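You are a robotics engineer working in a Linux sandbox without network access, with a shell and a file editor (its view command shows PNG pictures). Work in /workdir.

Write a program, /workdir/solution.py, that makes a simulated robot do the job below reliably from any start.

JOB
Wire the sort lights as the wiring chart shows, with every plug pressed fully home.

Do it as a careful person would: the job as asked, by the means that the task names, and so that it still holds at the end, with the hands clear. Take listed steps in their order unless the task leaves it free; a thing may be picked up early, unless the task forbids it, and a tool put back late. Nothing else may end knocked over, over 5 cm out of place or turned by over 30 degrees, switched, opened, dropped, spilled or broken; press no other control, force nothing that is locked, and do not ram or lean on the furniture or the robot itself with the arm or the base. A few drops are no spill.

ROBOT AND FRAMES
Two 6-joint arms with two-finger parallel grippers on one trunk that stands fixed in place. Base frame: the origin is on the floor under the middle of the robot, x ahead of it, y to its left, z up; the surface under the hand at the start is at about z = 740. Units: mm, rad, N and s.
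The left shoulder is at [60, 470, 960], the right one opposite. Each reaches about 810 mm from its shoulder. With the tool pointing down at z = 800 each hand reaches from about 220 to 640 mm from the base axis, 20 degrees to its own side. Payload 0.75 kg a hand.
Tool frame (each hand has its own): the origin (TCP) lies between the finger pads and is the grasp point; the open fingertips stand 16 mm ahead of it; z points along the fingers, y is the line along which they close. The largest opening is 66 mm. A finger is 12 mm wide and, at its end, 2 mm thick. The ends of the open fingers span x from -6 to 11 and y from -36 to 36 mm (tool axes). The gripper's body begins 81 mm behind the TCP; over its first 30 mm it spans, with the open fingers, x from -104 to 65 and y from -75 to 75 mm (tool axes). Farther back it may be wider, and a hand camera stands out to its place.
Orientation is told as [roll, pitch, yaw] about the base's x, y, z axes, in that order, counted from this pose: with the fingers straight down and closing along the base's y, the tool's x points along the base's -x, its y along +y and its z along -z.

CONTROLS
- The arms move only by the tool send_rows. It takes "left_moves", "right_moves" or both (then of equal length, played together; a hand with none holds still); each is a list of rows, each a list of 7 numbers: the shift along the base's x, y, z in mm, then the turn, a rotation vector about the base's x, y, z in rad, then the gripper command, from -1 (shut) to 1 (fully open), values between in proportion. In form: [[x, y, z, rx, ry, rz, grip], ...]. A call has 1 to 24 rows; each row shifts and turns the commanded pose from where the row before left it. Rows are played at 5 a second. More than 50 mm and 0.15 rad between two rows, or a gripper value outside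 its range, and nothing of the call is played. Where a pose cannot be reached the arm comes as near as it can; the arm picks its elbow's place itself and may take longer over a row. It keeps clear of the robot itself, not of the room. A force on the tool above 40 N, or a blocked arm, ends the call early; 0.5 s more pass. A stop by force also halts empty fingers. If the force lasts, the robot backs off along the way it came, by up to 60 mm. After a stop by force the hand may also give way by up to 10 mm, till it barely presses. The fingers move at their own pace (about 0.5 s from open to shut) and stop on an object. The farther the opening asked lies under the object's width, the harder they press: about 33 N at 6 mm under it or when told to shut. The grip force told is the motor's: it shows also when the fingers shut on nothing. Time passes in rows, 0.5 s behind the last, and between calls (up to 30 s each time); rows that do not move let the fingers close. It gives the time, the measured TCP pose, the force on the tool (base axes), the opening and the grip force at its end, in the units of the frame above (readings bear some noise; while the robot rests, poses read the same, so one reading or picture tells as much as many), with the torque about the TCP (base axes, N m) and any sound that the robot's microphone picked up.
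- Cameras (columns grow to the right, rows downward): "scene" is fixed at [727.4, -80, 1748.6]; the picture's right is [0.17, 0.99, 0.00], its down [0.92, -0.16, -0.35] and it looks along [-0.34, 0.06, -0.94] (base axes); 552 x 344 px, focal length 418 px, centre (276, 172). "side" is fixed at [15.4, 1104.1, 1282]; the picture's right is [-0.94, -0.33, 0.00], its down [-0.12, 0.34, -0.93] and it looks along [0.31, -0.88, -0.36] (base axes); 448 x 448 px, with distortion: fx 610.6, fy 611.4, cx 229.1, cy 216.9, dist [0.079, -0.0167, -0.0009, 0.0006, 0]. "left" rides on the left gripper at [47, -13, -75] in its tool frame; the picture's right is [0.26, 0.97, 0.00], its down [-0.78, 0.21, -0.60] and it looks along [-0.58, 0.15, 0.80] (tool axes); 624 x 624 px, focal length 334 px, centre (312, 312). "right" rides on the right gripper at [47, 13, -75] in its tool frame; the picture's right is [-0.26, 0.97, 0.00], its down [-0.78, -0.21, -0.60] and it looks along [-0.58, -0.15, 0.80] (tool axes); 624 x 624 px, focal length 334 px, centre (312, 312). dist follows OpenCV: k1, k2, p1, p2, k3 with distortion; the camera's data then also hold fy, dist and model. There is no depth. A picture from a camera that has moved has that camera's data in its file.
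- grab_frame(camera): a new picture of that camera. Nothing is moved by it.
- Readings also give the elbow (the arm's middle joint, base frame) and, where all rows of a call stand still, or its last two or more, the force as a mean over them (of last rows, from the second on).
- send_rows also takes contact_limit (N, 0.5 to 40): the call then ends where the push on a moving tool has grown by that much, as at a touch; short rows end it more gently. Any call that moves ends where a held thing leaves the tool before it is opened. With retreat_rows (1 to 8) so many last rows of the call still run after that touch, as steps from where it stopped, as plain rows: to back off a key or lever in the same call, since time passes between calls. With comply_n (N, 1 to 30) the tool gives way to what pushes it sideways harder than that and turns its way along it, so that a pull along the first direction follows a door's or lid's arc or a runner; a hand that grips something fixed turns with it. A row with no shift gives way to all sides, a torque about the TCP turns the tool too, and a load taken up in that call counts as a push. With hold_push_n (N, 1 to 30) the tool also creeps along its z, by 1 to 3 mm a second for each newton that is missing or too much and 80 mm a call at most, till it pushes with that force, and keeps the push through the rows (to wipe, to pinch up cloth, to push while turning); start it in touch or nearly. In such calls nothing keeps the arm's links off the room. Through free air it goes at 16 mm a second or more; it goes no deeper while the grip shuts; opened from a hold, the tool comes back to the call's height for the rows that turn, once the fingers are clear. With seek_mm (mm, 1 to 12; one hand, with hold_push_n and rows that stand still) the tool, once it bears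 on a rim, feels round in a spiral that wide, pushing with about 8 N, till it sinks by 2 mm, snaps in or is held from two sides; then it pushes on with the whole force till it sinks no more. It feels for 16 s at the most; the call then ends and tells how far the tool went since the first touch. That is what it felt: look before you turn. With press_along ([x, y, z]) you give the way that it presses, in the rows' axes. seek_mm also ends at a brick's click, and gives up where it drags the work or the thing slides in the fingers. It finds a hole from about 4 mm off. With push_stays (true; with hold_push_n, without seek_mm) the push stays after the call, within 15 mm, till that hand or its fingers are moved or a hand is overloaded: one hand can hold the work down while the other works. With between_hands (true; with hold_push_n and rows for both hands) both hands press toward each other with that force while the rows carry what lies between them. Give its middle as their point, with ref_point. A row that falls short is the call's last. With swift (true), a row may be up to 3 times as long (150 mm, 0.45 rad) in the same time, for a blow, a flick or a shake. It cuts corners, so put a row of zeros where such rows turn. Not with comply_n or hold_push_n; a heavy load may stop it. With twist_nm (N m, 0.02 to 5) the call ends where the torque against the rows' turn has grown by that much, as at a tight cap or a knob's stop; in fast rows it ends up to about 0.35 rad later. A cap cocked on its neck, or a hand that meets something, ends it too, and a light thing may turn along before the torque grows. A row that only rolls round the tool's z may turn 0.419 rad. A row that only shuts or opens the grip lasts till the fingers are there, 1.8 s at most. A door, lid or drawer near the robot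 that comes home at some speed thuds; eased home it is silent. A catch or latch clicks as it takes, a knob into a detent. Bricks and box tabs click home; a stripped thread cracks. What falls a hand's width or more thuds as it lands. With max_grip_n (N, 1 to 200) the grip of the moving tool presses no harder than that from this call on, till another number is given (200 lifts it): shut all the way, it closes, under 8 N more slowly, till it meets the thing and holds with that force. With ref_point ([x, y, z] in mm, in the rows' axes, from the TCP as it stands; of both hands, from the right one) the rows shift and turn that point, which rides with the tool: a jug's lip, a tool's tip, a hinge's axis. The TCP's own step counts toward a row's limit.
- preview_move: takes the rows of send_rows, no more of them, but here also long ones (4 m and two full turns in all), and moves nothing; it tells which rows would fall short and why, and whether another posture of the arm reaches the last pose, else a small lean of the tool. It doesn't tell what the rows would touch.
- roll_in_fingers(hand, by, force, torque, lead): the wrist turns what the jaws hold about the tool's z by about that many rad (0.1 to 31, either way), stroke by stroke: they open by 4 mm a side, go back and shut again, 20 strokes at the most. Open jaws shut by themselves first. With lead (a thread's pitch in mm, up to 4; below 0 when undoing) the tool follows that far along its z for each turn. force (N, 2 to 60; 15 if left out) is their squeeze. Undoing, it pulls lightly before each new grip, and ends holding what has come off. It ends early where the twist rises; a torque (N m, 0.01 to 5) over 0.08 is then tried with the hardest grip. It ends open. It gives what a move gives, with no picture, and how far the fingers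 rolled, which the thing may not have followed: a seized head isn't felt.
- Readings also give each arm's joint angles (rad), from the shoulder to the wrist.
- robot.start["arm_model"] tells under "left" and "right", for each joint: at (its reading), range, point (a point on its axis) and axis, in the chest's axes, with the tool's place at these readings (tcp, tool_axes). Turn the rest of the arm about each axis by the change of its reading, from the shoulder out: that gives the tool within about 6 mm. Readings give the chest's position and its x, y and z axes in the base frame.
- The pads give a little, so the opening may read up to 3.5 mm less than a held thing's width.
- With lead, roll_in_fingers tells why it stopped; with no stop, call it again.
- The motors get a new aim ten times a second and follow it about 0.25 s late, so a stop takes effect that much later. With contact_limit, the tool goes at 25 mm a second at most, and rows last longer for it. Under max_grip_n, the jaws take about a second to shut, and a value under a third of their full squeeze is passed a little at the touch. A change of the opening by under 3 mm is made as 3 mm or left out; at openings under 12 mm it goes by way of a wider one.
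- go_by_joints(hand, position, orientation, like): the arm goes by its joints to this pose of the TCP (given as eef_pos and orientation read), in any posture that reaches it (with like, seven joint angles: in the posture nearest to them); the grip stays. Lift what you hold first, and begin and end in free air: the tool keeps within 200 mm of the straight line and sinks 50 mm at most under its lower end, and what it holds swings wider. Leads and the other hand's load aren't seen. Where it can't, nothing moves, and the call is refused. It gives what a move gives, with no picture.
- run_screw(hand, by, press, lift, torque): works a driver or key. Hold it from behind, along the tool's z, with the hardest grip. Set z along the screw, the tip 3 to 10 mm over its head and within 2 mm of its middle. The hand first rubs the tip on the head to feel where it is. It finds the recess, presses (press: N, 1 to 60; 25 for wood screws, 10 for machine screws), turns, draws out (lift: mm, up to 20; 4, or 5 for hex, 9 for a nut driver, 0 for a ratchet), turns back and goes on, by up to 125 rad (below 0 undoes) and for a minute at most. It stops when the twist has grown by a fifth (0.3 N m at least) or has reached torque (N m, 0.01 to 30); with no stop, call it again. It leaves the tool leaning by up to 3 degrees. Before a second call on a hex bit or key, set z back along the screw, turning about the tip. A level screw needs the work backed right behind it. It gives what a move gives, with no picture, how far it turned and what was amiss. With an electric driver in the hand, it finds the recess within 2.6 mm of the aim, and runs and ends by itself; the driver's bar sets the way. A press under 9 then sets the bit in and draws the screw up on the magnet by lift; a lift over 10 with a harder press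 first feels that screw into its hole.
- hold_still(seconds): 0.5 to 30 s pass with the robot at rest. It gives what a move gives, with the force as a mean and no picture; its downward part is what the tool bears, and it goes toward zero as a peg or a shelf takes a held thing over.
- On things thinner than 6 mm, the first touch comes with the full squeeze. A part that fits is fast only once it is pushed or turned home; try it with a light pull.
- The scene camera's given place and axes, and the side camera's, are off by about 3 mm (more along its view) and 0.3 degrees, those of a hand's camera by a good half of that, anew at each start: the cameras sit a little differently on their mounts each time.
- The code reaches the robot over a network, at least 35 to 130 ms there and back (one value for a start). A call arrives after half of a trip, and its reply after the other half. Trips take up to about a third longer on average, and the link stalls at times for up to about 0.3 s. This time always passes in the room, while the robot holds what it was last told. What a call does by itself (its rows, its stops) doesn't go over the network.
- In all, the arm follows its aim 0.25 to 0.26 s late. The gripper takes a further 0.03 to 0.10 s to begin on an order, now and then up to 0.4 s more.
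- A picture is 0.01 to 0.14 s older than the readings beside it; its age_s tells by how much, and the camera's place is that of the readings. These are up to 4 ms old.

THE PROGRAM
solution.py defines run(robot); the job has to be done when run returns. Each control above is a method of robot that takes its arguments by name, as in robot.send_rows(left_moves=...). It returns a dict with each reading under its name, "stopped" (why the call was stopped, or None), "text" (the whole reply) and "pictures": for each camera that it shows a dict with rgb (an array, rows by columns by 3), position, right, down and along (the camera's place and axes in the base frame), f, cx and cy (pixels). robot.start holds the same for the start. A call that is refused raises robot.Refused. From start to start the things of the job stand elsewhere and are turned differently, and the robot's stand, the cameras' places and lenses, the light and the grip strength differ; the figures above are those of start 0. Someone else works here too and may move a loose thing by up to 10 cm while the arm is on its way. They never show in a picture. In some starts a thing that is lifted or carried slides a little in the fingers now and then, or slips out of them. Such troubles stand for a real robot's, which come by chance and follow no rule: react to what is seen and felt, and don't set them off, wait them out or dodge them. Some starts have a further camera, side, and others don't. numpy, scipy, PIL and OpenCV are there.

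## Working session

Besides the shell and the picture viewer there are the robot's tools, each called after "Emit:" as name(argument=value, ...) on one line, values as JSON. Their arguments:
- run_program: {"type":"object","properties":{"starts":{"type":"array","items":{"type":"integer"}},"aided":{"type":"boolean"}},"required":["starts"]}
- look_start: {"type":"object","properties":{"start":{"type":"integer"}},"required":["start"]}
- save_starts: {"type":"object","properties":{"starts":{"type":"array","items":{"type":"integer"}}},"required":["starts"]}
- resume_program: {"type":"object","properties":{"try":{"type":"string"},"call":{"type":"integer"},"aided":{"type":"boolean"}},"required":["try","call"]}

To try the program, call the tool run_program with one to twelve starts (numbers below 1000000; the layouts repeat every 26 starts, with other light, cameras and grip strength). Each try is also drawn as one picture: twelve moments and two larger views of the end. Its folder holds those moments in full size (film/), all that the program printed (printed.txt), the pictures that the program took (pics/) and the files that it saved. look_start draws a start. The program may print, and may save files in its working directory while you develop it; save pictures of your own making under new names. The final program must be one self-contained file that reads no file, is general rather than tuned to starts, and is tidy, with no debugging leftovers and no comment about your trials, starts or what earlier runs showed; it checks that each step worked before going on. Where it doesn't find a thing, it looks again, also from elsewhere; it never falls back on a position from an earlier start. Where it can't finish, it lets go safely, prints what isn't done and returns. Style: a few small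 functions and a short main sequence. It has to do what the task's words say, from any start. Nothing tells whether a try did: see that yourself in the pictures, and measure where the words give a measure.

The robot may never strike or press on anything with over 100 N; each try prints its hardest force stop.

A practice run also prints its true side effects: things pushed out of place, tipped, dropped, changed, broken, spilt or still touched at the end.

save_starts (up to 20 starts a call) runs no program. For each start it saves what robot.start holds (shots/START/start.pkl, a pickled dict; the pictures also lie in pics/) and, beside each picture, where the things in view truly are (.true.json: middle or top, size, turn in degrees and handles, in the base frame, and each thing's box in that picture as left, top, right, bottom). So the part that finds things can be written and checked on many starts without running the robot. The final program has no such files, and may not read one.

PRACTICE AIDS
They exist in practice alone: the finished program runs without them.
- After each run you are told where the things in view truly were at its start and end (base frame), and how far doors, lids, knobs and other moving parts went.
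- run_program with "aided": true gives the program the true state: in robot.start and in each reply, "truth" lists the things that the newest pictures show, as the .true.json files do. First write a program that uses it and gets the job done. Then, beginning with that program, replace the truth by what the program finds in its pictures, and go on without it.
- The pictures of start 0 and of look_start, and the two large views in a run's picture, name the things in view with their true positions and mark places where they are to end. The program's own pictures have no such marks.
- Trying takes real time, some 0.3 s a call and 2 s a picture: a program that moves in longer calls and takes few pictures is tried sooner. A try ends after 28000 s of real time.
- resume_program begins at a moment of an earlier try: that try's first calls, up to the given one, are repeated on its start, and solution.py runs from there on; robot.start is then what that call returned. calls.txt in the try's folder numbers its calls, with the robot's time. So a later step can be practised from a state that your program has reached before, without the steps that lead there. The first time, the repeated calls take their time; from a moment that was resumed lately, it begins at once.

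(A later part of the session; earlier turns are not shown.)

```bash
cd /workdir && cat dev/w_eye.py dev/w_plug.py
```

```text
from w_arm import *
from scipy.ndimage import map_coordinates

BENCH, TOP = 740.0, 782.0
FRONT, BAND, BACK = -30.1, 33.8, 78.0
SLATE = (50, 62, 80)
UNITS = [(229.9, 69.8, SLATE), (139.4, 80.2, SLATE), (0.0, 157.0, SLATE), (-142.8, 87.5, (170, 40, 40)),
         (-240.8, 87.5, (35, 65, 160)), (-338.9, 87.5, (190, 160, 20)), (-436.9, 87.5, (25, 100, 50)), (-525.8, 65.5, SLATE)]
SOCKETS = {'POWER DC': 229.9, 'SCANNER DATA': 139.4, 'CONTROLLER DC': 50.6, 'CONTROLLER DATA': 0.0, 'CONTROLLER OUT': -50.6,
           'A IN': -120.8, 'A OUT': -164.8, 'B IN': -218.8, 'B OUT': -262.8, 'C IN': -316.9, 'C OUT': -360.9,
           'D IN': -414.9, 'D OUT': -458.9, 'BUZZER IN': -525.8}


class View:
    """A picture, the pose of its camera, and the pixels that the fingers leave free."""

    def __init__(self, picture, side=None, opening=66.0):
        self.rgb, self.f = picture['rgb'].astype(np.float32), picture['f']
        self.centre = np.array([picture['cx'], picture['cy']]) - 0.5
        self.place = np.array(picture['position'], float)
        self.axes = Rotation.from_matrix(np.c_[picture['right'], picture['down'], picture['along']]).as_matrix()
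        free = np.ones(self.rgb.shape[:2], np.uint8)
        if side:
            wide = np.array([[(0, 199), (209, 195), (211, 232), (-22, 624), (-22, 624)], [(624, 340), (415, 254), (403, 285), (462, 624), (624, 624)]])
            shut = np.array([[(0, 226), (296, 217), (294, 252), (172, 624), (0, 624)], [(624, 344), (346, 234), (333, 268), (358, 624), (624, 624)]])
            for finger in shut + (wide - shut) * (opening - 16) / 50:
                cv2.fillPoly(free, [finger.astype(np.int32)], 0)
        self.free, self.masks = free[:, ::-1].copy() if side == 'right' else free, {}

    def project(self, points, change=None):
        place, axes = (self.place, self.axes) if change is None else self.moved(change)
        local = (points - place) @ axes
        return self.centre + self.f * local[..., :2] / np.maximum(local[..., 2:], 1.0)

    def moved(self, change):
        return self.place + change[:3], rot(change[3:]) @ self.axes

    def sample(self, image, pixels):
        return map_coordinates(image, [pixels[..., 1], pixels[..., 0]], order=1, cval=0.0)

    def shows(self, points):
        """Which of these points are in plain sight, from not too far aside."""
        sights = points - self.place
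        return (self.sample(self.free, self.project(points)) > 0) & (-sights[..., 2] > np.hypot(sights[..., 0], sights[..., 1]))

    def on_plane(self, pixels, z):
        rays = np.c_[(pixels - self.centre) / self.f, np.ones(len(pixels))] @ self.axes.T
        return self.place + rays * (z - self.place[2]) / np.minimum(rays[:, 2:], -0.01)

    def from_above(self, image, xs, ys, z):
        """The image laid on a level plane (rows along x, columns along y), and where it is valid."""
        grid = self.project(np.stack([*np.meshgrid(xs, ys, indexing='ij'), np.full((len(xs), len(ys)), z)], -1)).astype(np.float32)
        return cv2.remap(image, grid, None, cv2.INTER_LINEAR), cv2.remap(self.free, grid, None, cv2.INTER_NEAREST) > 0


def socket_outline(name):
    """Points on the edge of a socket and their normals, which point from dark to light."""
    if name.endswith('DC'):
        angle = np.arange(12) * np.pi / 6
        normals = np.c_[np.cos(angle), np.sin(angle), 0 * angle]
        return 3.3 * normals + SOCKETS[name] * Y, normals
    return rectangle(SOCKETS[name] * Y, 5.8 if name.endswith('DATA') else 9.2, 13.2, 4)


def segment(a, b, normal, count):
    share = (np.arange(count)[:, None] + 0.5) / count
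    return a * (1 - share) + b * share, np.tile(normal, (count, 1))


def rectangle(middle, deep, wide, count):
    sides = [segment(middle + k * a * u / 2 - (b / 2 - 1) * v, middle + k * a * u / 2 + (b / 2 - 1) * v, k * u, count)
             for k in (1, -1) for a, u, b, v in ((deep, X, wide, Y), (wide, Y, deep, X))]
    return [np.vstack(part) for part in zip(*sides)]


def row_edges():
    parts = [socket_outline(name) for name in SOCKETS]
    points, normals = rectangle(58.2 * X, 25.1, 80.7, 6)
    parts.append((points, -normals))
    for y, width, _ in UNITS:
        parts.append(segment(BAND * X + (y - width / 2 + 4) * Y, BAND * X + (y + width / 2 - 4) * Y, -X, 14))
        parts.append(segment(FRONT * X + (y - width / 2 + 4) * Y, FRONT * X + (y + width / 2 - 4) * Y, X, 4))
        parts += [segment((FRONT + 4) * X + (y + k * width / 2) * Y, (BAND - 3) * X + (y + k * width / 2) * Y, -k * Y, 4) for k in (1, -1)]
    return [np.vstack(part) for part in zip(*parts)]


def features(rgb):
    """Local contrast and two colour differences, none of which depends much on the light."""
    red, green, blue = np.log(rgb + 12).transpose(2, 0, 1)
    layers = np.dstack([np.minimum(np.minimum(red, green), blue), red - green, (red + green) / 2 - blue]).astype(np.float32)
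    return np.clip(layers - cv2.GaussianBlur(layers, (0, 0), 8), -0.5, 0.5)


def match_row(view, xs, ys):
    """How well the row of units fits with the middle of its controller at each of these places (2 mm apart)."""
    pattern = np.full((70, 440, 3), (70, 100, 85), np.float32)
    for y, width, colour in UNITS:
        columns = slice(round((y - width / 2 + 590) / 2), round((y + width / 2 + 590) / 2))
        pattern[round((FRONT + 44) / 2):, columns][:32], pattern[round((BAND + 44) / 2):round((BACK + 44) / 2), columns] = (160, 165, 175), colour
    for y in SOCKETS.values():
        cv2.circle(pattern, (round((y + 590) / 2), 22), 2, (20, 20, 20), -1)
    seen, valid = view.from_above(view.rgb, np.arange(xs[0] - 44, xs[-1] + 95, 2), np.arange(ys[0] - 590, ys[-1] + 289, 2), TOP)
    seen = features(np.where(valid[..., None], seen, seen[valid].mean(0) if valid.any() else 0)) * valid[..., None]
    return cv2.matchTemplate(seen, features(pattern), cv2.TM_CCORR)


def find_edges(view, image, pixels, normals, span, either_way=False):
    """Where the image rises most steeply along each normal within span pixels, and how steeply."""
    steps = np.arange(-span, span + 0.1, 0.5)
    track = pixels[:, None] + steps[:, None] * normals[:, None]
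    values = np.stack([view.sample(layer, track) for layer in np.atleast_3d(image).transpose(2, 0, 1)], -1)
    slope = values[:, 2:] - values[:, :-2]
    slope = np.linalg.norm(slope, axis=2) if either_way else slope[..., 0]
    best = np.clip(np.argmax(slope * np.exp(-0.7 * (steps[1:-1] / span) ** 2), 1), 1, slope.shape[1] - 2)
    a, b, c = (slope[np.arange(len(best)), best + k] for k in (-1, 0, 1))
    shift = steps[best + 1] + 0.5 * np.clip(0.5 * (a - c) / np.minimum(a - 2 * b + c, -1e-6), -1, 1)
    return shift, np.where(view.sample(view.free, track).min(1) > 0, b, 0.0)


def image_normals(view, points, normals, change=None):
    pixels = view.project(points, change)
    along = view.project(points + np.cross(Z, normals), change) - pixels
    across = along[:, ::-1] * [-1, 1] / (np.linalg.norm(along, axis=1, keepdims=True) + 1e-9)
    return pixels, across * np.sign(np.sum(across * (view.project(points + normals, change) - pixels), 1, keepdims=True))


def slopes(function, x, step):
    base = function(x)
    return base, np.transpose([(function(x + h * e) - base) / h for e, h in zip(np.eye(len(x)), np.broadcast_to(step, len(x)))])


def fit_row(view, points, normals, prior, change):
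    """Correct the camera's pose till the edges fit; gives the change, its spread, and how many edges agree of how many."""
    grey = cv2.GaussianBlur(np.log(view.rgb.min(2) + 20), (0, 0), 0.8)
    pixels = view.project(points, change)
    shown = view.sample(view.free, pixels) > 0
    points, normals, weight = points[shown], normals[shown], np.linalg.inv(prior)
    if len(points) < 30:
        return change, prior, 0, len(points)
    for span in (12, 10, 8, 6, 5, 4, 3, 3):
        pixels, across = image_normals(view, points, normals, change)
        shift, strength = find_edges(view, grey, pixels, across, span)
        _, J = slopes(lambda c: np.sum((view.project(points, c) - pixels) * across, 1), change, [0.1] * 3 + [1e-4] * 3)
        step = np.zeros(6)
        for _ in range(4):
            trust = np.clip(strength / 0.12, 0, 1) ** 2 / (1 + ((shift - J @ step) / (span / 5)) ** 2) / (span / 2.5) ** 2
            spread = np.linalg.inv(J.T @ (J * trust[:, None]) + weight)
            step = spread @ (J.T @ (trust * shift) - weight @ change)
        change = change + step
    return change, spread, int(np.sum((np.abs(shift - J @ step) < 1) & (strength > 0.05))), len(points)


class Survey:
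    """Keeps the place of the row and the errors of both arms, refined by every picture that shows the row."""
    ARM_SPREAD = np.r_[np.radians([0.8, 0.5, 0.5, 2, 2, 2]), [1.5] * 3, [1.5] * 3, [0.003] * 3]
    PICTURE_SPREAD = np.r_[[0.8] * 3, [0.004] * 3]

    def __init__(self, x, y):
        self.state = np.r_[x, y, TOP, 0.0, np.zeros(30)]
        self.spread = np.diag(np.r_[8, 8, 0.5, 0.004, self.ARM_SPREAD, self.ARM_SPREAD] ** 2)
        self.edges = row_edges()

    def errors(self, sign, state=None):
        return (self.state if state is None else state)[4:].reshape(2, -1)[int(sign > 0)]

    def camera(self, state, sign, q, place, axes):
        errors = self.errors(sign, state)
        (a, A, _), (b, B, _) = forward(sign, q), forward(sign, q + errors[:6])
        return b + errors[6:9] + B @ (A.T @ (place - a) + errors[9:12]), B @ rot(errors[12:]) @ A.T @ axes

    def point(self, offset):
        return self.state[:3] + offset @ rot(self.state[3] * Z).T

    def update(self, view, sign, q):
        """Set the view's pose by the kinematics; gives the change of pose that the row asks for, if it is seen well."""
        read = sign, q, view.place, view.axes
        view.place, view.axes = self.camera(self.state, *read)

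        def relative(state):
            place, axes = self.camera(state, *read)
            back = rot((self.state[3] - state[3]) * Z)
            return np.r_[self.state[:3] + back @ (place - state[:3]), turn_of(back @ axes @ view.axes.T)]

        _, H = slopes(relative, self.state, 1e-4)
        prior = H @ self.spread @ H.T + np.diag(self.PICTURE_SPREAD ** 2)
        points, normals = self.point(self.edges[0]), self.edges[1]
        starts = [np.zeros(6)]
        if np.trace(prior[3:, 3:]) > 0.012 ** 2:
            near = np.arange(-30, 31, 2)
            i, j = np.unravel_index(match_row(view, self.state[0] + near, self.state[1] + near).argmax(), (len(near),) * 2)
            starts.append(np.r_[-near[i], -near[j], np.zeros(4)])
        change, spread, agree, shown = max((fit_row(view, points, normals, prior, start) for start in starts), key=lambda fit: fit[2])
        LOG('  row', agree, shown, float(change @ np.linalg.solve(prior, change)), change[:3], np.degrees(change[3:]))  # DEV
        if agree < max(25, 0.4 * shown) or change @ np.linalg.solve(prior, change) > 50:
            return None
        fitted, before = view.moved(change), self.state
        gain = self.spread @ H.T @ np.linalg.inv(prior)
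        self.state, self.spread = self.state + gain @ change, self.spread - gain @ (prior - spread) @ gain.T
        view.place, view.axes = self.camera(self.state, *read)
        onward = rot((self.state[3] - before[3]) * Z)
        return np.r_[self.state[:3] + onward @ (fitted[0] - before[:3]) - view.place, turn_of(onward @ fitted[1] @ view.axes.T)]


def locate_row(pictures):
    """The middle of the controller, from the fixed camera and, less sharply, from the hands' cameras."""
    xs, ys, score = np.arange(420, 660, 2), np.arange(-100, 500, 2), 0
    for name, side, blur in (('scene', None, 3), ('left', 'left', 9), ('right', 'right', 9)):
        score = score + cv2.GaussianBlur(cv2.dilate(match_row(View(pictures[name], side), xs, ys), np.ones((blur, blur))), (0, 0), blur / 2)
    i, j = np.unravel_index(score.argmax(), score.shape)
    return xs[i], ys[j]
from w_eye import *

BODY = {'link': (28.0, 17.0, 14.0), 'scanner': (30.0, 18.0, 13.0), 'power': (30.0, 13.0, 13.0)}
SHELL = {'link': (13.0, 11.7, 8.0), 'scanner': (9.0, 12.0, 4.5), 'power': (10.0, 5.5, 5.5)}
CORNERS = np.array([(a, b, c) for a in (-1, 1) for b in (-1, 1) for c in (-1, 1)], float)


class Plug:
    """The middle of a plug body's front face, and its axes: toward the tip, along its width, along its thickness."""

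    def __init__(self, kind, place, axes, score=0.0):
        self.kind, self.place, self.axes, self.score = kind, place, axes, score

    def at(self, local):
        return self.place + local @ self.axes.T

    def moved(self, change):
        pivot = -BODY[self.kind][0] / 2 * X
        axes = self.axes @ rot(change[3:6])
        return Plug(self.kind, self.at(pivot + change[:3]) - axes @ pivot, axes, self.score)

    def carried(self, p, R):
        return Plug(self.kind, p + R @ self.place, R @ self.axes, self.score)

    def middle(self):
        return self.at(-BODY[self.kind][0] / 2 * X)

    def tip(self):
        return self.at(SHELL[self.kind][0] * X)

    def lowest(self):
        body, shell = np.array(BODY[self.kind]), np.array(SHELL[self.kind])
        return min(self.at((CORNERS - X) * body / 2 - 1.5 * CORNERS)[:, 2].min() - 1.5, self.at((CORNERS + X) * shell / 2 - CORNERS)[:, 2].min() - 1)


def ramp(value, low, high):
    return np.clip((value - low) / (high - low), 0, 1)


def bench_colour(view):
    logs = np.log(view.rgb[view.free > 0] + 6)
    return np.median(logs[(logs[:, 1] - logs[:, 0] > 0.12) & (logs[:, 1] > logs[:, 2] - 0.05)], 0)


def lead_mask(view, kind):
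    """How much each pixel looks like a lead of this kind; colours are taken against the bench's green."""
    if kind in view.masks:
        return view.masks[kind]
    red, green, blue = (np.log(cv2.GaussianBlur(view.rgb, (0, 0), 0.8) + 6) - view.bench).transpose(2, 0, 1)
    warm, cold = red - green - 0.23, blue - green - 0.12
    orange = ramp(-cold / np.maximum(warm, 0.05), 0.35, 0.65)
    if kind == 'link':
        mask = ramp(warm, 0.08, 0.32) * orange
    elif kind == 'power':
        mask = ramp(warm, 0.2, 0.55) * (1 - orange)
    else:
        mask = ramp(warm + 0.6 * cold, -0.2, -0.08) * ramp(warm, 0.25, 0.1) * ramp(green, 0.05, -0.2)
    return view.masks.setdefault(kind, (mask * view.free).astype(np.float32))


def spot_plugs(view, kind, xs, ys, ground):
    """Plugs that lie about level: a body of the lead's colour with a cord behind it, and nothing such beside or before it."""
    z = ground + 9
    mask, valid = view.from_above(lead_mask(view, kind) ** 2, xs, ys, z)
    length, width, _ = BODY[kind]
    a, b = np.meshgrid(*[np.arange(-22, 23) * (xs[1] - xs[0])] * 2, indexing='ij')
    angles, scores = np.radians(np.arange(0, 360, 10)), []
    for angle in angles:
        along, aside = a * np.cos(angle) + b * np.sin(angle), np.abs(b * np.cos(angle) - a * np.sin(angle))
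        parts = ((1.0, (np.abs(along) < length / 2 - 1) & (aside < width / 2 - 1)),
                 (-0.7, (np.abs(along) < length / 2) & (aside > width / 2 + 3) & (aside < width / 2 + 9)),
                 (-0.35, (along > length / 2 + 3) & (along < length / 2 + 13) & (aside < 4)),
                 (-0.35, (along < -length / 2 - 4) & (along > -length / 2 - 12) & (aside > 6) & (aside < 11)),
                 (0.35, (along < -length / 2 - 2) & (along > -length / 2 - 18) & (aside < 2.5)))
        scores.append(cv2.filter2D(mask, -1, sum(k * part / part.sum() for k, part in parts).astype(np.float32)))
    best = np.max(scores, 0) * cv2.erode(valid.astype(np.uint8), np.ones((19, 19)))
    found = []
    while best.max() > 0.92 and len(found) < 12:
        i, j = np.unravel_index(best.argmax(), best.shape)
        axes = rot(angles[np.argmax([score[i, j] for score in scores])] * Z)
        found.append(Plug(kind, np.array([xs[i], ys[j], z]) + axes[:, 0] * length / 2, axes, float(best[i, j])))
        found[-1].view, found[-1].ground = view, ground
        for x, y, _ in found[-1].at(np.outer([-10, -length, -length - 12], X)):
            best[np.hypot(*np.meshgrid(xs - x, ys - y, indexing='ij')) < 13] = 0
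    return found


def trace_cord(view, plug):
    """Pixels along the cord that leaves a plug, as far as it can be followed; it goes straight on at crossings."""
    mask, length = cv2.GaussianBlur(lead_mask(view, plug.kind), (0, 0), 1.0), BODY[plug.kind][0]
    back, at = view.project(plug.at(np.outer([-length + 2, -length - 3], X)))
    step, heading, path = np.linalg.norm(at - back), np.arctan2(*(at - back)[::-1]), [at]
    for _ in range(70):
        turns = np.linspace(-0.7, 0.7, 21)
        ways = step * np.c_[np.cos(heading + turns), np.sin(heading + turns)]
        support = view.sample(mask, path[-1] + ways[:, None] * np.arange(0.5, 2.6, 0.5)[:, None]).mean(1)
        best = np.argmax(support - 0.4 * turns ** 2)
        if support[best] < 0.2:
            break
        heading += turns[best]
        path.append(path[-1] + ways[best])


def box_outline(view, plug, corners, radius):
    """Points (in the plug's axes) on the outline of a box with rounded edges, with their normals in the picture."""
    pixels = view.project(plug.at(corners))
    hull = cv2.convexHull(pixels.astype(np.float32), returnPoints=False).ravel()
    found = []
    for i, j in zip(hull, np.roll(hull, 1)):
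        along = pixels[j] - pixels[i]
        if np.linalg.norm(along) > 5:
            normal = unit(along[::-1] * [-1, 1])
            normal *= np.sign(normal @ (pixels[i] - pixels.mean(0)))
            found += [(corners[i] + t * (corners[j] - corners[i]), normal, radius) for t in np.linspace(0.06, 0.94, int(np.clip(np.linalg.norm(along) / 4, 3, 14)))]
    return found, pixels[hull].astype(np.float32)


def outline(view, plug):
    """Outline points, normals and radii of body, cord and shell, and which of them belong to the shell."""
    body, shell = np.array(BODY[plug.kind]), np.array(SHELL[plug.kind])
    found, hull = box_outline(view, plug, (CORNERS - X) * body / 2 - 1.6 * CORNERS, 1.6)
    ends = view.project(plug.at(np.array([0 * X, -body[0] * X])))
    normal = unit((ends[1] - ends[0])[::-1] * [-1, 1] + 1e-6)
    others = [(-(body[0] + back) * X, k * normal, radius) for back, radius in ((4, 3.2), (6, 2.9), (11, 2.2), (14, 2.2), (17, 2.2)) for k in (1, -1)]
    if plug.kind == 'power':
        metal = [(ahead * X, k * normal, shell[1] / 2) for ahead in np.linspace(2, 8, 5) for k in (1, -1)]
    else:
        metal = box_outline(view, plug, (CORNERS + X) * (shell - 1.5 * X) / 2 - 0.2 * CORNERS, 0.2)[0]
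        metal = [part for part in metal if abs(part[1] @ normal) > 0.7]
    scale = view.f / np.linalg.norm(plug.place - view.place)
    others, metal = ([part for part in group if cv2.pointPolygonTest(hull, view.project(plug.at(part[0])).tolist(), True) < -1.6 * scale - 2] for group in (others, metal))
    points, normals, radii = map(np.array, zip(*found, *others, *metal))
    return points, normals, radii, np.arange(len(points)) >= len(found) + len(others)


def fit_plug(views, start, doubts):
    """Fit a plug's outline to its pictures. doubts(plug) gives what is known besides, in standard deviations."""
    layers = [(-cv2.GaussianBlur(lead_mask(view, start.kind), (0, 0), 0.7), cv2.GaussianBlur(np.sqrt(view.rgb), (0, 0), 0.7)) for view in views]
    scales = [view.f / np.linalg.norm(start.place - view.place) for view in views]
    x = np.zeros(6 + 2 * len(views))
    for span in (5.0, 4.0, 3.0, 2.0, 1.4, 0.0, 0.0):
        outlines = [outline(view, start.moved(x)) for view in views]

        def edge(x, i):
            points, normals, radii, _ = outlines[i]
            points = start.moved(x).at(points)
            return views[i].project(points) + normals * (radii * views[i].f / np.linalg.norm(points - views[i].place, axis=1))[:, None] + x[6 + 2 * i:8 + 2 * i]

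        targets, trusts, widths = [], [], []
        for i, (view, (mask, colour), scale, (_, normals, _, metal)) in enumerate(zip(views, layers, scales, outlines)):
            shift, strength = find_edges(view, mask, edge(x, i), normals, max(round(span * scale), 3))
            trust = np.clip(strength / 0.15, 0, 1) ** 2 * ~metal
            if not span:
                shift, strength = find_edges(view, colour, edge(x, i), normals, 2.5, True)
                trust = np.clip(strength / 0.5, 0, 1) ** 2
            targets.append(edge(x, i) + shift[:, None] * normals)
            trusts.append(trust)
            widths.append(np.full(len(shift), max(span * scale / 3, 0.6)))
        trust, width = np.concatenate(trusts), np.concatenate(widths)

        def misfit(x):
            sways = [x[6 + 2 * i:8 + 2 * i] / (scale * (1.5 if i < len(views) - 1 else 0.01)) for i, scale in enumerate(scales)]
            return np.concatenate([np.sum((edge(x, i) - targets[i]) * outlines[i][1], 1) for i in range(len(views))] + [doubts(start.moved(x))] + sways)

        miss, J = slopes(misfit, x, 1e-3)
        step = np.zeros(len(x))
        for _ in range(4):
            left = (miss + J @ step)[:len(trust)]
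            weight = np.r_[trust / (1 + (left / width) ** 2) / (1.5 * width) ** 2, np.ones(len(miss) - len(trust))]
            step = -np.linalg.solve(J.T @ (J * weight[:, None]) + np.diag(np.r_[[0.01] * 3, [10] * 3, np.zeros(len(x) - 6)]), J.T @ (weight * miss))
        x = x + step
    plug = start.moved(x)
    plug.score = float(np.mean(np.sqrt(trust) * np.exp(-(left / 0.9) ** 2))) - 0.003 * float(np.sum(np.square(doubts(plug))))
    return plug


def fit_lying(views, seen):
    """The full pose of a plug that rests on the bench or on a unit, level or with its tip down."""
    def doubts(plug):
        return [(plug.lowest() - seen.ground) / 2.0, plug.axes[2, 0] / 0.3, plug.axes[2, 1] / 0.2]

    level = rot(np.arctan2(seen.axes[1, 0], seen.axes[0, 0]) * Z)
    sight, fits = unit(seen.middle() - views[0].place), []
    for pitch in (0.0, 0.35):
        start = Plug(seen.kind, 0 * X, level @ rot(pitch * Y))
        start.place = seen.middle() - start.middle()
        start.place = start.place + sight * (seen.ground - start.lowest()) / sight[2]
        fits.append(fit_plug(views, start, doubts))
        LOG('  lying', pitch, fits[-1].score, fits[-1].middle(), describe(fits[-1]))  # DEV
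    best = max(fits, key=lambda plug: plug.score)
    best.view, best.ground = views[-1], seen.ground
    return best


def fit_near(view, expected, spread, starts):
    """The pose of a plug that is expected here; spread is in its own axes, starts are changes to try from."""
    def doubts(plug):
        return np.r_[(plug.middle() - expected.middle()) @ expected.axes, turn_of(expected.axes.T @ plug.axes)] / spread

    return max((fit_plug([view], expected.moved(np.array(start, float)), doubts) for start in starts), key=lambda plug: plug.score)


def describe(plug):  # DEV
    return np.degrees([np.arctan2(plug.axes[1, 0], plug.axes[0, 0]), -np.arcsin(plug.axes[2, 0]), np.arctan2(plug.axes[2, 1], plug.axes[2, 2])])  # DEV
```

```bash
cd /workdir && cat dev/w_cell.py
```

```text
from w_plug import *
import copy
import itertools

HAND_POINTS = np.array([(x, y, z) for z, xs, ys in ((-10, (-10, 10), (-22, 22)), (-35, (-16, 16), (-32, 32)), (-60, (-22, 22), (-42, 0, 42)),
                                                    (-81, (-32, 32), (-75, -38, 0, 38, 75)), (-111, (-32, 32), (-75, 0, 75)),
                                                    (-72, (65,), (-25, 25)), (-100, (65,), (-25, 25)),
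                                                    (-81, (-104, -80, -55), (-22, 0, 22)), (-120, (-104, -70), (-22, 22)),
                                                    (-170, (-40, 40), (-40, 40))) for x in xs for y in ys], float)


def roomy(q):
    """Whether a posture leaves every joint some way to go."""
    return q[2] < 2.85 and max(abs(q[3]), abs(q[5])) < 2.8


def strain(q):
    """How poor a posture is: nearly stretched, nearly folded, or with the wrist nearly straight or wound up."""
    return 3 * ramp(q[2], 0.9, 0.5) + 3 * ramp(q[2], 2.55, 2.85) + 3 * ramp(abs(q[4]), 0.45, 0.15) + 2 * ramp(max(abs(q[3]), abs(q[5])), 2.3, 2.8)


def detour(arm, a, b):
    """The cost of going between two postures, with the turning that the tool does beyond need."""
    turns = [arm.forward(a + t * (b - a))[1] for t in (0, 0.25, 0.5, 0.75, 1)]
    angle = lambda A, B: np.arccos(np.clip((np.sum(A * B) - 1) / 2, -1, 1))
    return 0.2 * np.abs(b - a)[3:].sum() + 1.5 * (sum(map(angle, turns, turns[1:])) - angle(turns[0], turns[-1]))


def route(arm, poses, start=None):
    """The cheapest postures for a list of poses, each with its choices of (place, axes, cost); and that cost."""
    best = [(0.0, [] if start is None else [start])]
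    for choices in poses:
        options = [(q, cost + 0.5 * strain(q)) for p, R, cost in choices for q in arm.postures(p, R) if roomy(q)]
        if not options:
            return np.inf, []
        best = [min(((total + cost + (detour(arm, path[-1], q) if path else 0), path + [q]) for total, path in best), key=lambda way: way[0]) for q, cost in options]
    return min(best, key=lambda way: way[0])


def patch(middle, deep, wide):
    """A grid of points round a place."""
    return np.array([middle + a * deep * X + b * wide * Y for a in np.linspace(-1, 1, 7) for b in np.linspace(-1, 1, 7)])


class Cell:
    """The two arms, and what is known of the bench."""

    def __init__(self, robot):
        self.robot = robot
        self.arms = [Arm(robot, 'left'), Arm(robot, 'right')]
        self.survey = Survey(*locate_row(robot.start['pictures']))
        self.busy, self.seated, self.loose, self.untouched, self.tried = list(self.arms), [], [], [], []
        for arm in self.arms:
            p, R = arm.pose()
            arm.eye = View(robot.start['pictures'][arm.side], arm.side)
            arm.eye.place, arm.eye.axes, arm.eye.bench = (arm.eye.place - p) @ R, R.T @ arm.eye.axes, bench_colour(arm.eye)

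    def socket(self, name):
        return self.survey.point(SOCKETS[name] * Y)

    def bench(self, before, y):
        """The place on the bench that lies so far before the line of sockets."""
        return np.array([self.survey.state[0] - before, y, BENCH])

    def picture(self, arm):
        view = View(self.robot.grab_frame(camera=arm.side)['pictures'][arm.side], arm.side, arm.opening)
        view.bench, view.change = arm.eye.bench, self.survey.update(view, arm.sign, arm.q)
        for each in self.arms:
            each.offsets, each.shift = np.split(self.survey.errors(each.sign)[:9], [6])
        return view

    def clearance(self, p, R, arches=False):
        """How far the hand, its fingertips aside, stays from bench, units, chart, and seated plugs or the arches of their cords."""
        boxes = [((-900, -900, -200), (900, 900, BENCH - TOP)), ((FRONT, -560, -50), (BACK, 266, 0)),
                 ((BAND, -560, -50), (BACK, 266, 26)), ((115, -600, -50), (400, 400, 300))]
        reach = np.array([45, 20, 130]) if arches else np.array([7, 9, 45])
        boxes += [(SOCKETS[name] * Y - reach, SOCKETS[name] * Y + reach) for name in self.seated]
        low, high = np.transpose(boxes, (1, 0, 2))
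        points = (p + HAND_POINTS @ R.T - self.survey.state[:3])[:, None]
        outside = np.maximum(low - points, points - high)
        return (np.linalg.norm(np.maximum(outside, 0), axis=2) + np.minimum(outside.max(2), 0)).min()

    def way(self, arm, q, margin, hump=0, arches=False):
        """A path to a posture, with as small a hump as keeps the hand clear."""
        room = lambda path: min(self.clearance(*arm.forward(each)[:2], arches) for each in path)
        margin = min(margin, room([arm.q, q]) - 3)
        paths = [arm.swing(arm.q, q, hump + more) for more in (0, 40, 90, 160)]
        return next((path for path in paths if room(path) > margin), max(paths, key=room))

    def move(self, arm, q):
        room = [self.clearance(*arm.forward(arm.q + t * (q - arm.q))[:2], True) for t in np.linspace(0, 1, 16)]
        if min(room) > min(30, room[0] - 3, room[-1] - 3):
            arm.jump(q)
        else:
            arm.travel(self.way(arm, q, 30, arches=True))

    def park(self, arm):
        place = np.array([360.0, -440.0 * arm.sign, 1010.0])
        options = [q for roll in (0, 180) for q in arm.postures(place, tool_axes(25 * arm.sign, 10, roll))]
        self.move(arm, min(options, key=lambda q: np.abs(q - arm.q).sum()))
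        self.busy = [each for each in self.busy if each is not arm]

    def go(self, arm, q):
        """Bring an empty hand to a posture, once the other arm is out of the way."""
        for other in [each for each in self.busy if each is not arm]:
            self.park(other)
        self.busy = [arm]
        self.move(arm, q)

    def viewpoints(self, arm, points, distance, wish):
        """Postures from which the hand's camera sees these points, with their costs."""
        eye = copy.copy(arm.eye)
        for yaw, tilt, roll, low in itertools.product(range(-90, 91, 30), (-15, 5, 25, 45), (0, 180), (-0.12, -0.3)):
            R = tool_axes(yaw, tilt, roll)
            sight = R @ unit(np.array([low, -0.06 * arm.sign, 1]))
            eye.place, eye.axes = points.mean(0) - distance * sight, R @ arm.eye.axes
            p = eye.place - R @ arm.eye.place
            postures = [q for q in arm.postures(p, R) if roomy(q)]
            if postures and self.clearance(p, R) > 25:
                cost = 14 * (1 - eye.shows(points).mean()) + 4 * np.linalg.norm(sight - unit(wish)) + 5 * ramp(self.clearance(p, R, True), 40, 0)
                yield from ((cost + 0.7 * strain(q) + np.abs(q - arm.q).sum() / 4 + 1.5 * (arm not in self.busy), arm, q) for q in postures)

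    def look(self, points, distance, wish=-Z, arms=None):
        """A picture of these points, taken about along the wished direction with the fingers open."""
        options = [option for arm in arms or self.arms for option in self.viewpoints(arm, points, distance, wish)]
        if not options:
            raise Trouble('no place to look from')
        _, arm, q = min(options, key=lambda option: option[0])
        self.go(arm, q)
        if arm.opening < 60:
            arm.set_opening(66)
        return self.picture(arm)

    def look_for_plugs(self, points, distance, wish=-Z, arms=None):
        """The loose plugs on a patch of the bench; they replace what was remembered there."""
        view, row = self.look(points, distance, wish, arms), self.survey.state[0]
        xs, ys = np.arange(row - 330, row - 10, 1.5), points[:, 1].mean() + np.arange(-240, 240, 1.5)
        in_sight = lambda plug: view.shows(plug.middle() + CORNERS * [14, 14, 0]).all() and abs(plug.middle()[1] - ys.mean()) < 220
        found = [plug for kind in BODY for plug in spot_plugs(view, kind, xs, ys, BENCH) if in_sight(plug) and 35 < row - plug.middle()[0] < 300]
        self.loose = [old for old in self.loose if not in_sight(old) and not any(same_place(old, new, 15) for new in found)] + found
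        KEEP('look', view, plugs=found)  # DEV
        LOG('look', points.mean(0), view.shows(points).mean(), *[(p.kind[0], *p.middle()[:2].round().astype(int).tolist(), round(describe(p)[0]), round(p.score, 2)) for p in found])  # DEV
        return found

    def sweep(self):
        """Look over the whole bench before the row."""
        for y in np.linspace(220, -460, 5) + self.survey.state[1]:
            self.look_for_plugs(patch(self.bench(135, y), 85, 115), 310, arms=[self.arms[int(y < 0)]])


def same_place(a, b, within):
    return np.linalg.norm((a.middle() - b.middle())[:2]) < within
```

```bash
cd /workdir && cat dev/w_job.py
```

```text
from w_cell import *

CHART = [('link', 'D OUT', 'BUZZER IN'), ('link', 'C OUT', 'D IN'), ('link', 'B OUT', 'C IN'), ('link', 'A OUT', 'B IN'),
         ('scanner', 'SCANNER DATA', 'CONTROLLER DATA'), ('link', 'CONTROLLER OUT', 'A IN'), ('power', 'POWER DC', 'CONTROLLER DC')]
TURNS = {'link': (0, 180), 'scanner': (0, 180), 'power': (0, -30, 30, -60, 60)}
GRIP_BACK, GRIP_AHEAD = 20.0, 8.5
FINGER_CORNER = np.array([10.0, 0.0, 16.0])
HOVER = 24.0
UPRIGHT = np.c_[-Z, -Y, -X]
PROBES = (((0, 0), (-2, 0), (2, 0)), ((-1, 1.6), (1, -1.6), (-4, 0), (4, 0)), ((-1, -1.6), (1, 1.6), (0, 0), (-6, 0), (6, 0)))


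def measured(cell, seen):
    """The full pose of a spotted plug, from a closer look if need be; None if it is no plug."""
    plug = fit_lying([seen.view], seen)
    if plug.score < 0.6 or np.linalg.norm(plug.middle() - plug.view.place) > 330:
        again = cell.look_for_plugs(patch(seen.middle(), 40, 40), 210)
        plug = max((fit_lying([each.view], each) for each in again if each.kind == seen.kind and same_place(each, seen, 20)), key=lambda plug: plug.score, default=None)
    if plug is None or plug.score < 0.45:
        cell.loose = [each for each in cell.loose if not same_place(each, seen, 8)]
        return None
    return plug


def cord_end(cell, plug):
    """Where a plug's cord is seen to lead: 1 onto the units, -1 to another loose plug, 0 out of sight."""
    path = trace_cord(plug.view, plug)
    for other in cell.loose:
        if other.kind == plug.kind and not same_place(other, plug, 15):
            near = np.linalg.norm(plug.view.on_plane(path, BENCH + 7) - other.middle(), axis=1) < 8
            if near.any() and near.argmax() > 25 and near.argmax() > len(path) - 9:
                return -1
    return int(plug.view.on_plane(path, TOP)[:, 0].max() > cell.survey.state[0] + FRONT + 4)


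def find_lead(cell, kind):
    """The plugs of the rightmost loose lead of this kind."""
    for attempt in range(6):
        known = sorted((plug for plug in cell.loose if plug.kind == kind), key=lambda plug: plug.middle()[1])
        if not known or attempt == 3:
            cell.sweep()
            continue
        found = cell.look_for_plugs(patch(known[0].middle() + 25 * Y - 30 * X, 70, 70), 230)
        found = sorted((plug for plug in found if plug.kind == kind), key=lambda plug: plug.middle()[1])
        if found and found[0].middle()[1] > min(plug.middle()[1] for plug in cell.loose if plug.kind == kind) + 20:
            continue
        plugs = [measured(cell, plug) for plug in found if plug.middle()[1] < found[0].middle()[1] + 75]
        if any(plugs):
            return [plug for plug in plugs if plug]
    raise Trouble(f'no {kind} lead is found')


def find_free_end(cell, kind, name, y):
    """The loose plug of the lead that sits in this socket; it is expected about this far to the left."""
    def merit(plug):
        if kind != 'link':
            return 2 + plug.score
        return 2 * cord_end(cell, plug) - plug.axes[0, 0] - 1.5 * any(same_place(plug, old, 8) for old in cell.untouched)

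    for before, aside, least in ((125, 0, 1.5), (100, 110, 1.5), (100, -110, 1.5), (70, 0, 0.5), (200, 0, 0.5), (100, 130, 0), (100, -130, 0), (125, 0, -0.9)):
        found = cell.look_for_plugs(patch(cell.bench(before, y + aside), 90, 100), 270, np.array([0.2, 0, -1]))
        found = [plug for plug in found if plug.kind == kind and np.linalg.norm(plug.middle() - cell.socket(name)) < 320]
        LOG('  merits', *[(round(merit(plug), 1), cord_end(cell, plug)) for plug in found])  # DEV
        for seen in sorted((plug for plug in found if merit(plug) > least), key=merit, reverse=True):
            plug = measured(cell, seen)
            if plug:
                return [plug]
    raise Trouble(f'the other end of the lead in {name} is not found')


def held_pose(kind, lean):
    """Where a plug sits in the fingers: leaning from their line toward the hand's camera."""
    along = rot(np.radians(lean) * Y) @ Z
    return Plug(kind, GRIP_AHEAD * Z + GRIP_BACK * along, np.c_[along, -Y, np.cross(along, -Y)])


def tool_for(held, place, axes):
    """The tool pose that puts a held plug at this place, with these axes."""
    R = axes @ held.axes.T
    return place - R @ held.place, R


def grasp_pose(plug, held):
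    """The tool pose in which the fingers close level on a lying plug."""
    level = unit(np.cross(Z, plug.axes[:, 0]))
    return tool_for(held, plug.place, np.c_[plug.axes[:, 0], level, np.cross(plug.axes[:, 0], level)])


def upright_at(cell, kind, name, height, turn=0):
    """Place and axes of a plug whose tip is this high over a socket."""
    return cell.socket(name) + (height + SHELL[kind][0]) * Z, rot((cell.survey.state[3] + np.radians(turn)) * Z) @ UPRIGHT


def free_room(cell, places):
    """How far these places are from the other loose plugs and from the cords behind them."""
    clutter = np.array([other.at(-back * X) for other in cell.untouched for back in range(0, 181, 30)] + [9999 * X])
    return min(np.linalg.norm((clutter - place)[:, :2], axis=1).min() for place in places)


def landing_place(cell, first, second):
    """A free place before the row, where the lead's other plug is to come down."""
    a, b = cell.socket(first)[1], cell.socket(second)[1]

    def merit(y):
        room = free_room(cell, [cell.bench(before, y) for before in (200, 160, 120)])
        return min(room, 75) - 0.25 * abs(y - a - np.clip(b - a, -100, 100) / 2) - 0.6 * max(0, 40 - y * np.sign(b))

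    return cell.bench(215, max(a + np.arange(-110, 111, 10), key=merit))


def lifting(held, grasp, whole):
    """The poses that raise a plug from the bench, or its whole lead."""
    p, R = grasp
    poses, along = [[(p + 60 * Z - 10 * R[:, 2] * (X + Y), R, 0)]], R @ held.axes[:, 0]
    if whole:
        poses.append([(np.r_[(p - back * along)[:2], 1000], rot(angle * unit(np.cross(along, Z) + 1e-6)) @ R, abs(back - 40) / 40 + abs(angle - 0.25))
                      for back in (0, 40, 90) for angle in (-0.3, 0.25, 0.6)])
    return poses


def trailing(arm, landing, end):
    """The poses that let a hanging plug down at the landing place, and trail its cord toward the end pose."""
    p, R = end
    return [[(place - 50 * pitch * X, rot(yaw * Z) @ rot(pitch * Y) @ R, (pitch + abs(yaw)) / share) for pitch in (0, 0.35, 0.7) for yaw in (0, 0.5 * arm.sign)]
            for place, share in ((landing + 290 * Z - 20 * X, 1), (landing + 240 * Z - 20 * X, 1), ((landing + p) / 2 * (X + Y) + 940 * Z, 0.5))]


def entries(cell, arm, held, names):
    """The sockets and turns with which this hand can push its plug home, and their costs."""
    for name, turn in itertools.product(names, TURNS[held.kind]):
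        home = tool_for(held, *upright_at(cell, held.kind, name, -SHELL[held.kind][0], turn))
        strains = [strain(q) for q in arm.postures(*home) if roomy(q)]
        if strains and cell.clearance(*home) > 2:
            yield 1.5 * min(strains) + 2 * (1 - unit(home[1][:2, 2])[0]), name, turn


def plan_carry(cell, arm, held, grasp, names, start=None):
    """Cost, postures, socket, turn and landing place of the best way from a grasp to above a socket; or None."""
    for cost, name, turn in sorted(entries(cell, arm, held, names)):
        hover = tool_for(held, *upright_at(cell, held.kind, name, HOVER, turn))
        landing = landing_place(cell, name, *set(names) - {name}) if len(names) == 2 else None
        poses = lifting(held, grasp, len(names) == 2) + (trailing(arm, landing, hover) if len(names) == 2 else []) + [[(*hover, 0)]]
        more, keys = route(arm, poses, start) if start is not None else route(arm, [[(*grasp, 0)]] + poses)
        if keys:
            return cost + more, keys, name, turn, landing


def crowding(plug):
    """How much of other leads lies where the fingers have to go."""
    clutter = np.maximum.reduce([lead_mask(plug.view, kind) for kind in BODY])
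    beside = [(a - GRIP_BACK, k * (BODY[plug.kind][1] / 2 + b), -4) for a in range(-9, 10, 3) for b in (6, 8, 10, 12) for k in (1, -1)]
    return float(plug.view.sample(clutter, plug.view.project(plug.at(np.array(beside)))).mean())


def grasps(cell, plugs, leans):
    """Every way to take one of these plugs, with its cost; ways that have failed cost more."""
    for plug in plugs:
        crowd = 12 * crowding(plug)
        for arm, lean in itertools.product(cell.arms, leans):
            held = held_pose(plug.kind, lean)
            p, R = grasp_pose(plug, held)
            room, postures = cell.clearance(p, R), [q for q in arm.postures(p, R) if roomy(q) and arm.straight(q, p - 32 * R[:, 2] + 6 * Z, R)]
            if room > 3 and postures:
                failed = sum(2 + 2 * (side == arm.side and abs(lean - other) < 7) for place, side, other in cell.tried if same_place(place, plug, 12))
                yield crowd + failed + ((lean - 56) / 10) ** 2 + 3 * ramp(room, 15, 3) + min(map(strain, postures)), plug, arm, lean, min(postures, key=strain)


def plan_grasp(cell, plugs, names):
    """The plug, arm, lean and posture that lead best to one of the sockets; or None."""
    options = []
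    for cost, plug, arm, lean, _ in grasps(cell, plugs, range(44, 73, 4)):
        options += [(cost + more, plug, arm, lean) for more, _, _ in sorted(entries(cell, arm, held_pose(plug.kind, lean), names))[:1]]
    for _, plug, arm, lean in sorted(options, key=lambda option: option[0]):
        held = held_pose(plug.kind, lean)
        plan = plan_carry(cell, arm, held, grasp_pose(plug, held), names)
        if plan:
            return plug, arm, lean, plan[1][0]


def pick(cell, plug, arm, lean, q):
    """Look at the plug from just above it, take it, and tell how it sits in the fingers."""
    (_, width, thickness), (p, R, _) = BODY[plug.kind], arm.forward(q)
    cell.tried.append((plug, arm.side, lean))
    near = arm.solve(p - 32 * R[:, 2] + 6 * Z, R, q)
    high = arm.solve(p - 50 * R[:, 2] + 45 * Z, R, q)
    cell.go(arm, near if high is None or np.abs(high - near).max() > 1 else high)
    arm.grip = (width + 18) / 33 - 1
    arm.travel(arm.swing(arm.q, near))
    if abs(arm.opening - width - 18) > 4:
        arm.set_opening(width + 18)
    view = cell.picture(arm)
    found = fit_lying([plug.view, view], plug)
    KEEP('near', view, plug=found, before=plug)  # DEV
    LOG('near', found.score, found.middle(), describe(found), 'was', plug.middle(), describe(plug))  # DEV
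    if found.score < 0.45 or not same_place(found, plug, 12) or found.axes[:, 0] @ plug.axes[:, 0] < 0.9:
        raise Trouble('the plug is not where it was seen')
    p, R = grasp_pose(found, held_pose(plug.kind, lean))
    floor = plug.ground - 16 * R[2, 2] + 6 * abs(R[2, 0])
    p[2] = max(p[2], floor)
    arm.line(p - 12 * R[:, 2], R, 8)
    arm.settle(0 * Z, p - 9 * R[:, 2], R, 1.3, 3)
    arm.line(p - (1.5 if p[2] < floor + 1.5 else 0) * Z, R, 4)
    p, R = arm.pose()
    arm.set_opening(0)
    taken = found.carried(-R.T @ p, R.T)
    along = unit(taken.axes[:, 0] * [1, 0, 1])
    LOG('picked', arm.opening, arm.reply[arm.side + '_grip_force'], taken.place, np.degrees(np.arctan2(along[0], along[2])))  # DEV
    if not thickness - 3.5 < arm.opening < width + 1:
        raise Trouble('the fingers do not hold the plug')
    wide = np.cross(along, -Y) if arm.opening < (width + thickness) / 2 - 1.3 and width > thickness else -Y
    return Plug(plug.kind, taken.place * [1, 0, 1], np.c_[along, wide, np.cross(along, wide)])


def held_in_view(arm, view, held):
    """Measure the plug in the fingers, where it may have slid or turned."""
    p, R = arm.pose()
    expected = held.carried(p, R)
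    order = [0, 1, 2, 3, 4, 5] if abs(held.axes[1, 1]) > 0.7 else [0, 2, 1, 3, 5, 4]
    found = fit_near(view, expected, np.array([3, 1.5, 1.5, 0.02, 0.04, 0.02])[order], [np.zeros(6)])
    if found.score < 0.38:
        starts = [np.array([ahead, 0, 0, 0, pitch, 0])[order] for ahead in (-7, 0, 7) for pitch in (-0.35, 0, 0.35)]
        found = max(found, fit_near(view, expected, np.array([8, 1.5, 5, 0.03, 0.4, 0.03])[order], starts), key=lambda plug: plug.score)
    KEEP('held', view, plug=found, before=expected)  # DEV
    LOG('held', found.score, (found.place - expected.place) @ expected.axes, np.degrees(turn_of(expected.axes.T @ found.axes)))  # DEV
    return found.carried(-R.T @ p, R.T)


def socket_in_view(cell, view, kind, name, turn=0):
    """Place of the socket and axes for its plug, as this picture shows them."""
    place, axes = upright_at(cell, kind, name, -SHELL[kind][0], turn)
    if view.change is None:
        return place, axes
    seen_from, back = view.place + view.change[:3], rot(-view.change[3:])
    LOG('socket', name, view.place + back @ (place - seen_from) - place, np.degrees(view.change[3:]))  # DEV
    return view.place + back @ (place - seen_from), back @ axes


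def snapped(arm):
    return any(line.startswith('heard') and ('snap' in line or 'click' in line) for line in arm.reply['text'].split('\n'))


def probe(arm, held, socket, goal, R):
    """Set the tip down at the goal and press; tells whether the plug has gone in, and whether it has snapped home."""
    tip, length = held.tip(), SHELL[held.kind][0]
    arm.line(goal + 10 * Z - R @ tip, R, 6)
    arm.line(goal + 4 * Z - R @ tip, R, 3)
    arm.settle(tip, goal + 2 * Z, R, 0.7)
    arm.nudge(tip, goal - 2 * Z, R)
    for force, least in ((6, -3), (11, 0.14 * length), (14, 0.25 * length), (17, 0.4 * length), (20, 0.4 * length)):
        arm.push(tip, force)
        p, A = arm.pose()
        LOG('  probe', goal - socket, force, p + A @ tip - socket, np.degrees(turn_of(A @ R.T)), arm.reply[arm.side + '_force'], snapped(arm))  # DEV
        if snapped(arm):
            return True, True
        if socket[2] - (p + A @ tip)[2] < least:
            KEEP('miss', CELL[0].picture(arm))  # DEV
            arm.push(tip, 0)
            return False, False
    return True, False


def insert(cell, arm, held, name, turn):
    """From above the socket: line the plug up and feel it into the hole. Tells whether it has snapped home."""
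    CHECK(cell, 'hover', arm=arm, held=held, name=name, turn=turn)  # DEV
    CELL[:] = [cell]  # DEV
    for offsets in PROBES:
        view = cell.picture(arm)
        held = held_in_view(arm, view, held)
        socket, axes = socket_in_view(cell, view, held.kind, name, turn)
        home, R = tool_for(held, socket, axes)
        if held.score < 0.2 or cell.clearance(home, R) < 0:
            raise Trouble('the plug sits badly in the fingers')
        ahead = unit(R[:, 2] * (X + Y))
        for forth, aside in offsets:
            entered, at_home = probe(arm, held, socket, socket + forth * ahead + aside * np.cross(Z, ahead), R)
            if entered:
                return at_home
        arm.line(home + (HOVER + SHELL[held.kind][0]) * Z, R, 8)
    raise Trouble(f'the plug does not find the socket {name}')


def let_go(arm, kind):
    """Ease off, open the fingers a little and draw them back."""
    if arm.aim is not None:
        arm.push(0 * Z, 0)
    arm.set_opening(BODY[kind][1] + 13)
    arm.back_off(50, 14)


def standing(cell, view, kind, name):
    """The plug that stands in a socket and how high it is above home; None if there is none."""
    socket, axes = socket_in_view(cell, view, kind, name)
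    plug = fit_near(view, Plug(kind, socket + 2 * Z, axes), np.array([6, 0.8, 0.6, 0.05, 0.05, 0.03]), [(rise, 0, 0, 0, 0, 0) for rise in (2, -2, -6)])
    filled = view.sample(lead_mask(view, kind), view.project(plug.middle() + CORNERS * [4, 3, 9])).mean()
    KEEP('stand', view, plug=plug)  # DEV
    LOG('standing', name, plug.score, filled, plug.place - socket, np.degrees(turn_of(axes.T @ plug.axes)))  # DEV
    return (plug, plug.place[2] - socket[2]) if filled > 0.5 else (None, np.inf)


def press_back(arm, plug, R):
    """Push on the back of a standing plug, with a fingertip on either side of its cord. Tells whether it has snapped home."""
    back = plug.at(-BODY[plug.kind][0] * X)
    arm.line(back + 7 * Z - R @ (FINGER_CORNER + 25 * Z), R, 12)
    arm.line(back + 7 * Z - R @ FINGER_CORNER, R, 8)
    arm.settle(FINGER_CORNER, back + 3 * Z, R, 0.9)
    arm.set_opening(8)
    arm.nudge(FINGER_CORNER, back - Z, R)
    for force in (6, 12, 17, 21, 24, 27, 29, 31):
        arm.push(FINGER_CORNER, force)
        LOG('  back', force, arm.pose()[0] + arm.pose()[1] @ FINGER_CORNER - back, arm.reply[arm.side + '_force'], arm.opening, snapped(arm))  # DEV
        if snapped(arm):
            return True
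    return False


def press_home(cell, arm, kind, name):
    """With the open hand just before a socket: press its plug till it is heard or seen to be home."""
    for attempt in range(4):
        plug, gap = standing(cell, cell.picture(arm), kind, name)
        if plug is None:
            raise Trouble(f'the plug has not stayed in {name}')
        if gap < 1.0 and attempt or attempt == 3:
            return gap < 1.0
        CHECK(cell, 'back', arm=arm, plug=plug, kind=kind, name=name)  # DEV
        try:
            at_home = press_back(arm, plug, arm.pose()[1])
        except Trouble as trouble:
            LOG('TROUBLE in press', trouble)  # DEV
            at_home = snapped(arm)
        let_go(arm, kind)
        if at_home:
            return True


def resting_poses(cell, arm, held, names, anchor):
    """Places on the bench where a plug could lie, best first, each with the tool pose that puts it there."""
    middle, options = np.mean([cell.socket(name)[1] for name in names]), []
    spots = [(110, heading) for heading in (0, -40, 40)] if anchor is None else [(150, heading) for heading in (180, 140, 220)]
    for (before, heading), y in itertools.product(spots, middle + np.arange(-240, 241, 30)):
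        plug = Plug(held.kind, cell.bench(before, y) + 9 * Z, rot(np.radians(heading) * Z))
        if anchor is None or np.linalg.norm(plug.place - cell.socket(anchor)) < 200:
            cost = abs(y - middle) / 60 + abs(np.sin(np.radians(heading))) + 6 * ramp(free_room(cell, [plug.place, plug.at(-40 * X)]), 55, 15)
            for roll in (0,) if abs(held.axes[1, 1]) > 0.7 else (-35, 35, -145, 145):
                p, R = tool_for(held, plug.place + (3 + 10 * bool(roll)) * Z, plug.axes @ rot(np.radians(roll) * X))
                if cell.clearance(p, R) > 2 and any(map(roomy, arm.postures(p, R))):
                    options.append((cost + np.random.rand(), plug, (p, R)))
    return [option[1:] for option in sorted(options, key=lambda option: option[0])]


def lay_down(cell, arm, held, names, anchor):
    """Put the plug flat on the bench, if possible where an arm can take it and bring it to its socket."""
    def useful(plug):
        return any(any(map(roomy, other.postures(*grasp_pose(plug, grip)))) and any(entries(cell, other, grip, names))
                   for other in cell.arms for grip in (held_pose(plug.kind, lean) for lean in (48, 56, 64)))

    for plug, (p, R) in sorted(resting_poses(cell, arm, held, names, anchor), key=lambda option: not useful(option[0])):
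        poses = lifting(held, arm.pose(), anchor is None) + (trailing(arm, cell.bench(215, p[1]), (p, R)) if anchor is None else [])
        keys = route(arm, poses + [[(p + 45 * Z, R, 0)]], arm.q)[1]
        if keys:
            LOG('LAY DOWN', plug.middle(), describe(plug))  # DEV
            for q in keys[1:]:
                arm.travel(cell.way(arm, q, 15))
            arm.line(p, R, 10)
            arm.set_opening(BODY[held.kind][1] + 14)
            arm.back_off(40, 30)
            cell.loose.append(plug)
            return


def plug_in(cell, plugs, names, anchor):
    """Take one of these plugs and seat it in one of these sockets, or at least lay it where that can be done."""
    choice = plan_grasp(cell, plugs, names) or min(grasps(cell, plugs, range(44, 125, 8)), key=lambda option: option[0], default=[0])[1:]
    if not choice:
        raise Trouble('no hand can take the plug')
    plug, arm, lean, _ = choice
    LOG('PLAN', names, arm.side, lean, plug.middle(), describe(plug), plug.score, crowding(plug), choice[3])  # DEV
    partners = [other for other in plugs if other is not plug and other.axes[:, 0] @ plug.axes[:, 0] > 0.95]
    cell.untouched = [other for other in cell.loose if not any(same_place(other, own, 15) for own in [plug, *partners[:1]])]
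    held = pick(cell, *choice)
    cell.loose = list(cell.untouched)
    try:
        plan = plan_carry(cell, arm, held, arm.pose(), names, arm.q)
        if plan is None:
            raise Trouble('this hand cannot bring the plug to its socket as it holds it')
        _, keys, name, turn, landing = plan
        LOG('CARRY', name, turn, landing)  # DEV
        cell.landing = landing if landing is not None else arm.pose()[0]
        for q in keys[1:]:
            arm.travel(cell.way(arm, q, 15, 30 if anchor and q is keys[-1] else 0))
        at_home = insert(cell, arm, held, name, turn)
    except Trouble as trouble:
        LOG('TROUBLE holding', trouble, arm.opening)  # DEV
        if arm.opening > 9:
            lay_down(cell, arm, held, names, anchor)
        raise
    let_go(arm, plug.kind)
    if not at_home:
        press_home(cell, arm, plug.kind, name)
    else:  # DEV
        standing(cell, cell.picture(arm), plug.kind, name)  # DEV
    cell.seated.append(name)
    LOG('SEATED', name, arm.reply['time_s'])  # DEV


def withdraw(cell):
    """Open the hand that was at work and lift it clear."""
    for arm in cell.busy:
        try:
            arm.set_opening(max(arm.opening, 32))
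            if arm.pose()[0][2] < 900:
                arm.back_off(35, 40)
        except Trouble as trouble:
            print(trouble)


def connect(cell, kind, names):
    """Put the two plugs of one lead into these sockets."""
    for _ in range(9):
        waiting = [name for name in names if name not in cell.seated]
        anchor = next((name for name in names if name in cell.seated), None)
        if not waiting:
            return
        CHECK(cell, 'step')  # DEV
        try:
            plugs = find_free_end(cell, kind, anchor, cell.landing[1]) if anchor else find_lead(cell, kind)
            plug_in(cell, plugs, waiting, anchor)
        except Trouble as trouble:
            print(f'{" - ".join(names)}: {trouble}')
            LOG('TROUBLE', trouble)  # DEV
            withdraw(cell)
            if 'not found' in str(trouble):  # DEV
                return  # DEV


CELL = []  # DEV
def run(robot):
    cell = Cell(robot)
    cell.sweep()
    for kind, *names in CHART:
        connect(cell, kind, names)
    for arm in cell.arms:
        cell.park(arm)
    print('missing', [name for name in SOCKETS if name not in cell.seated])
```

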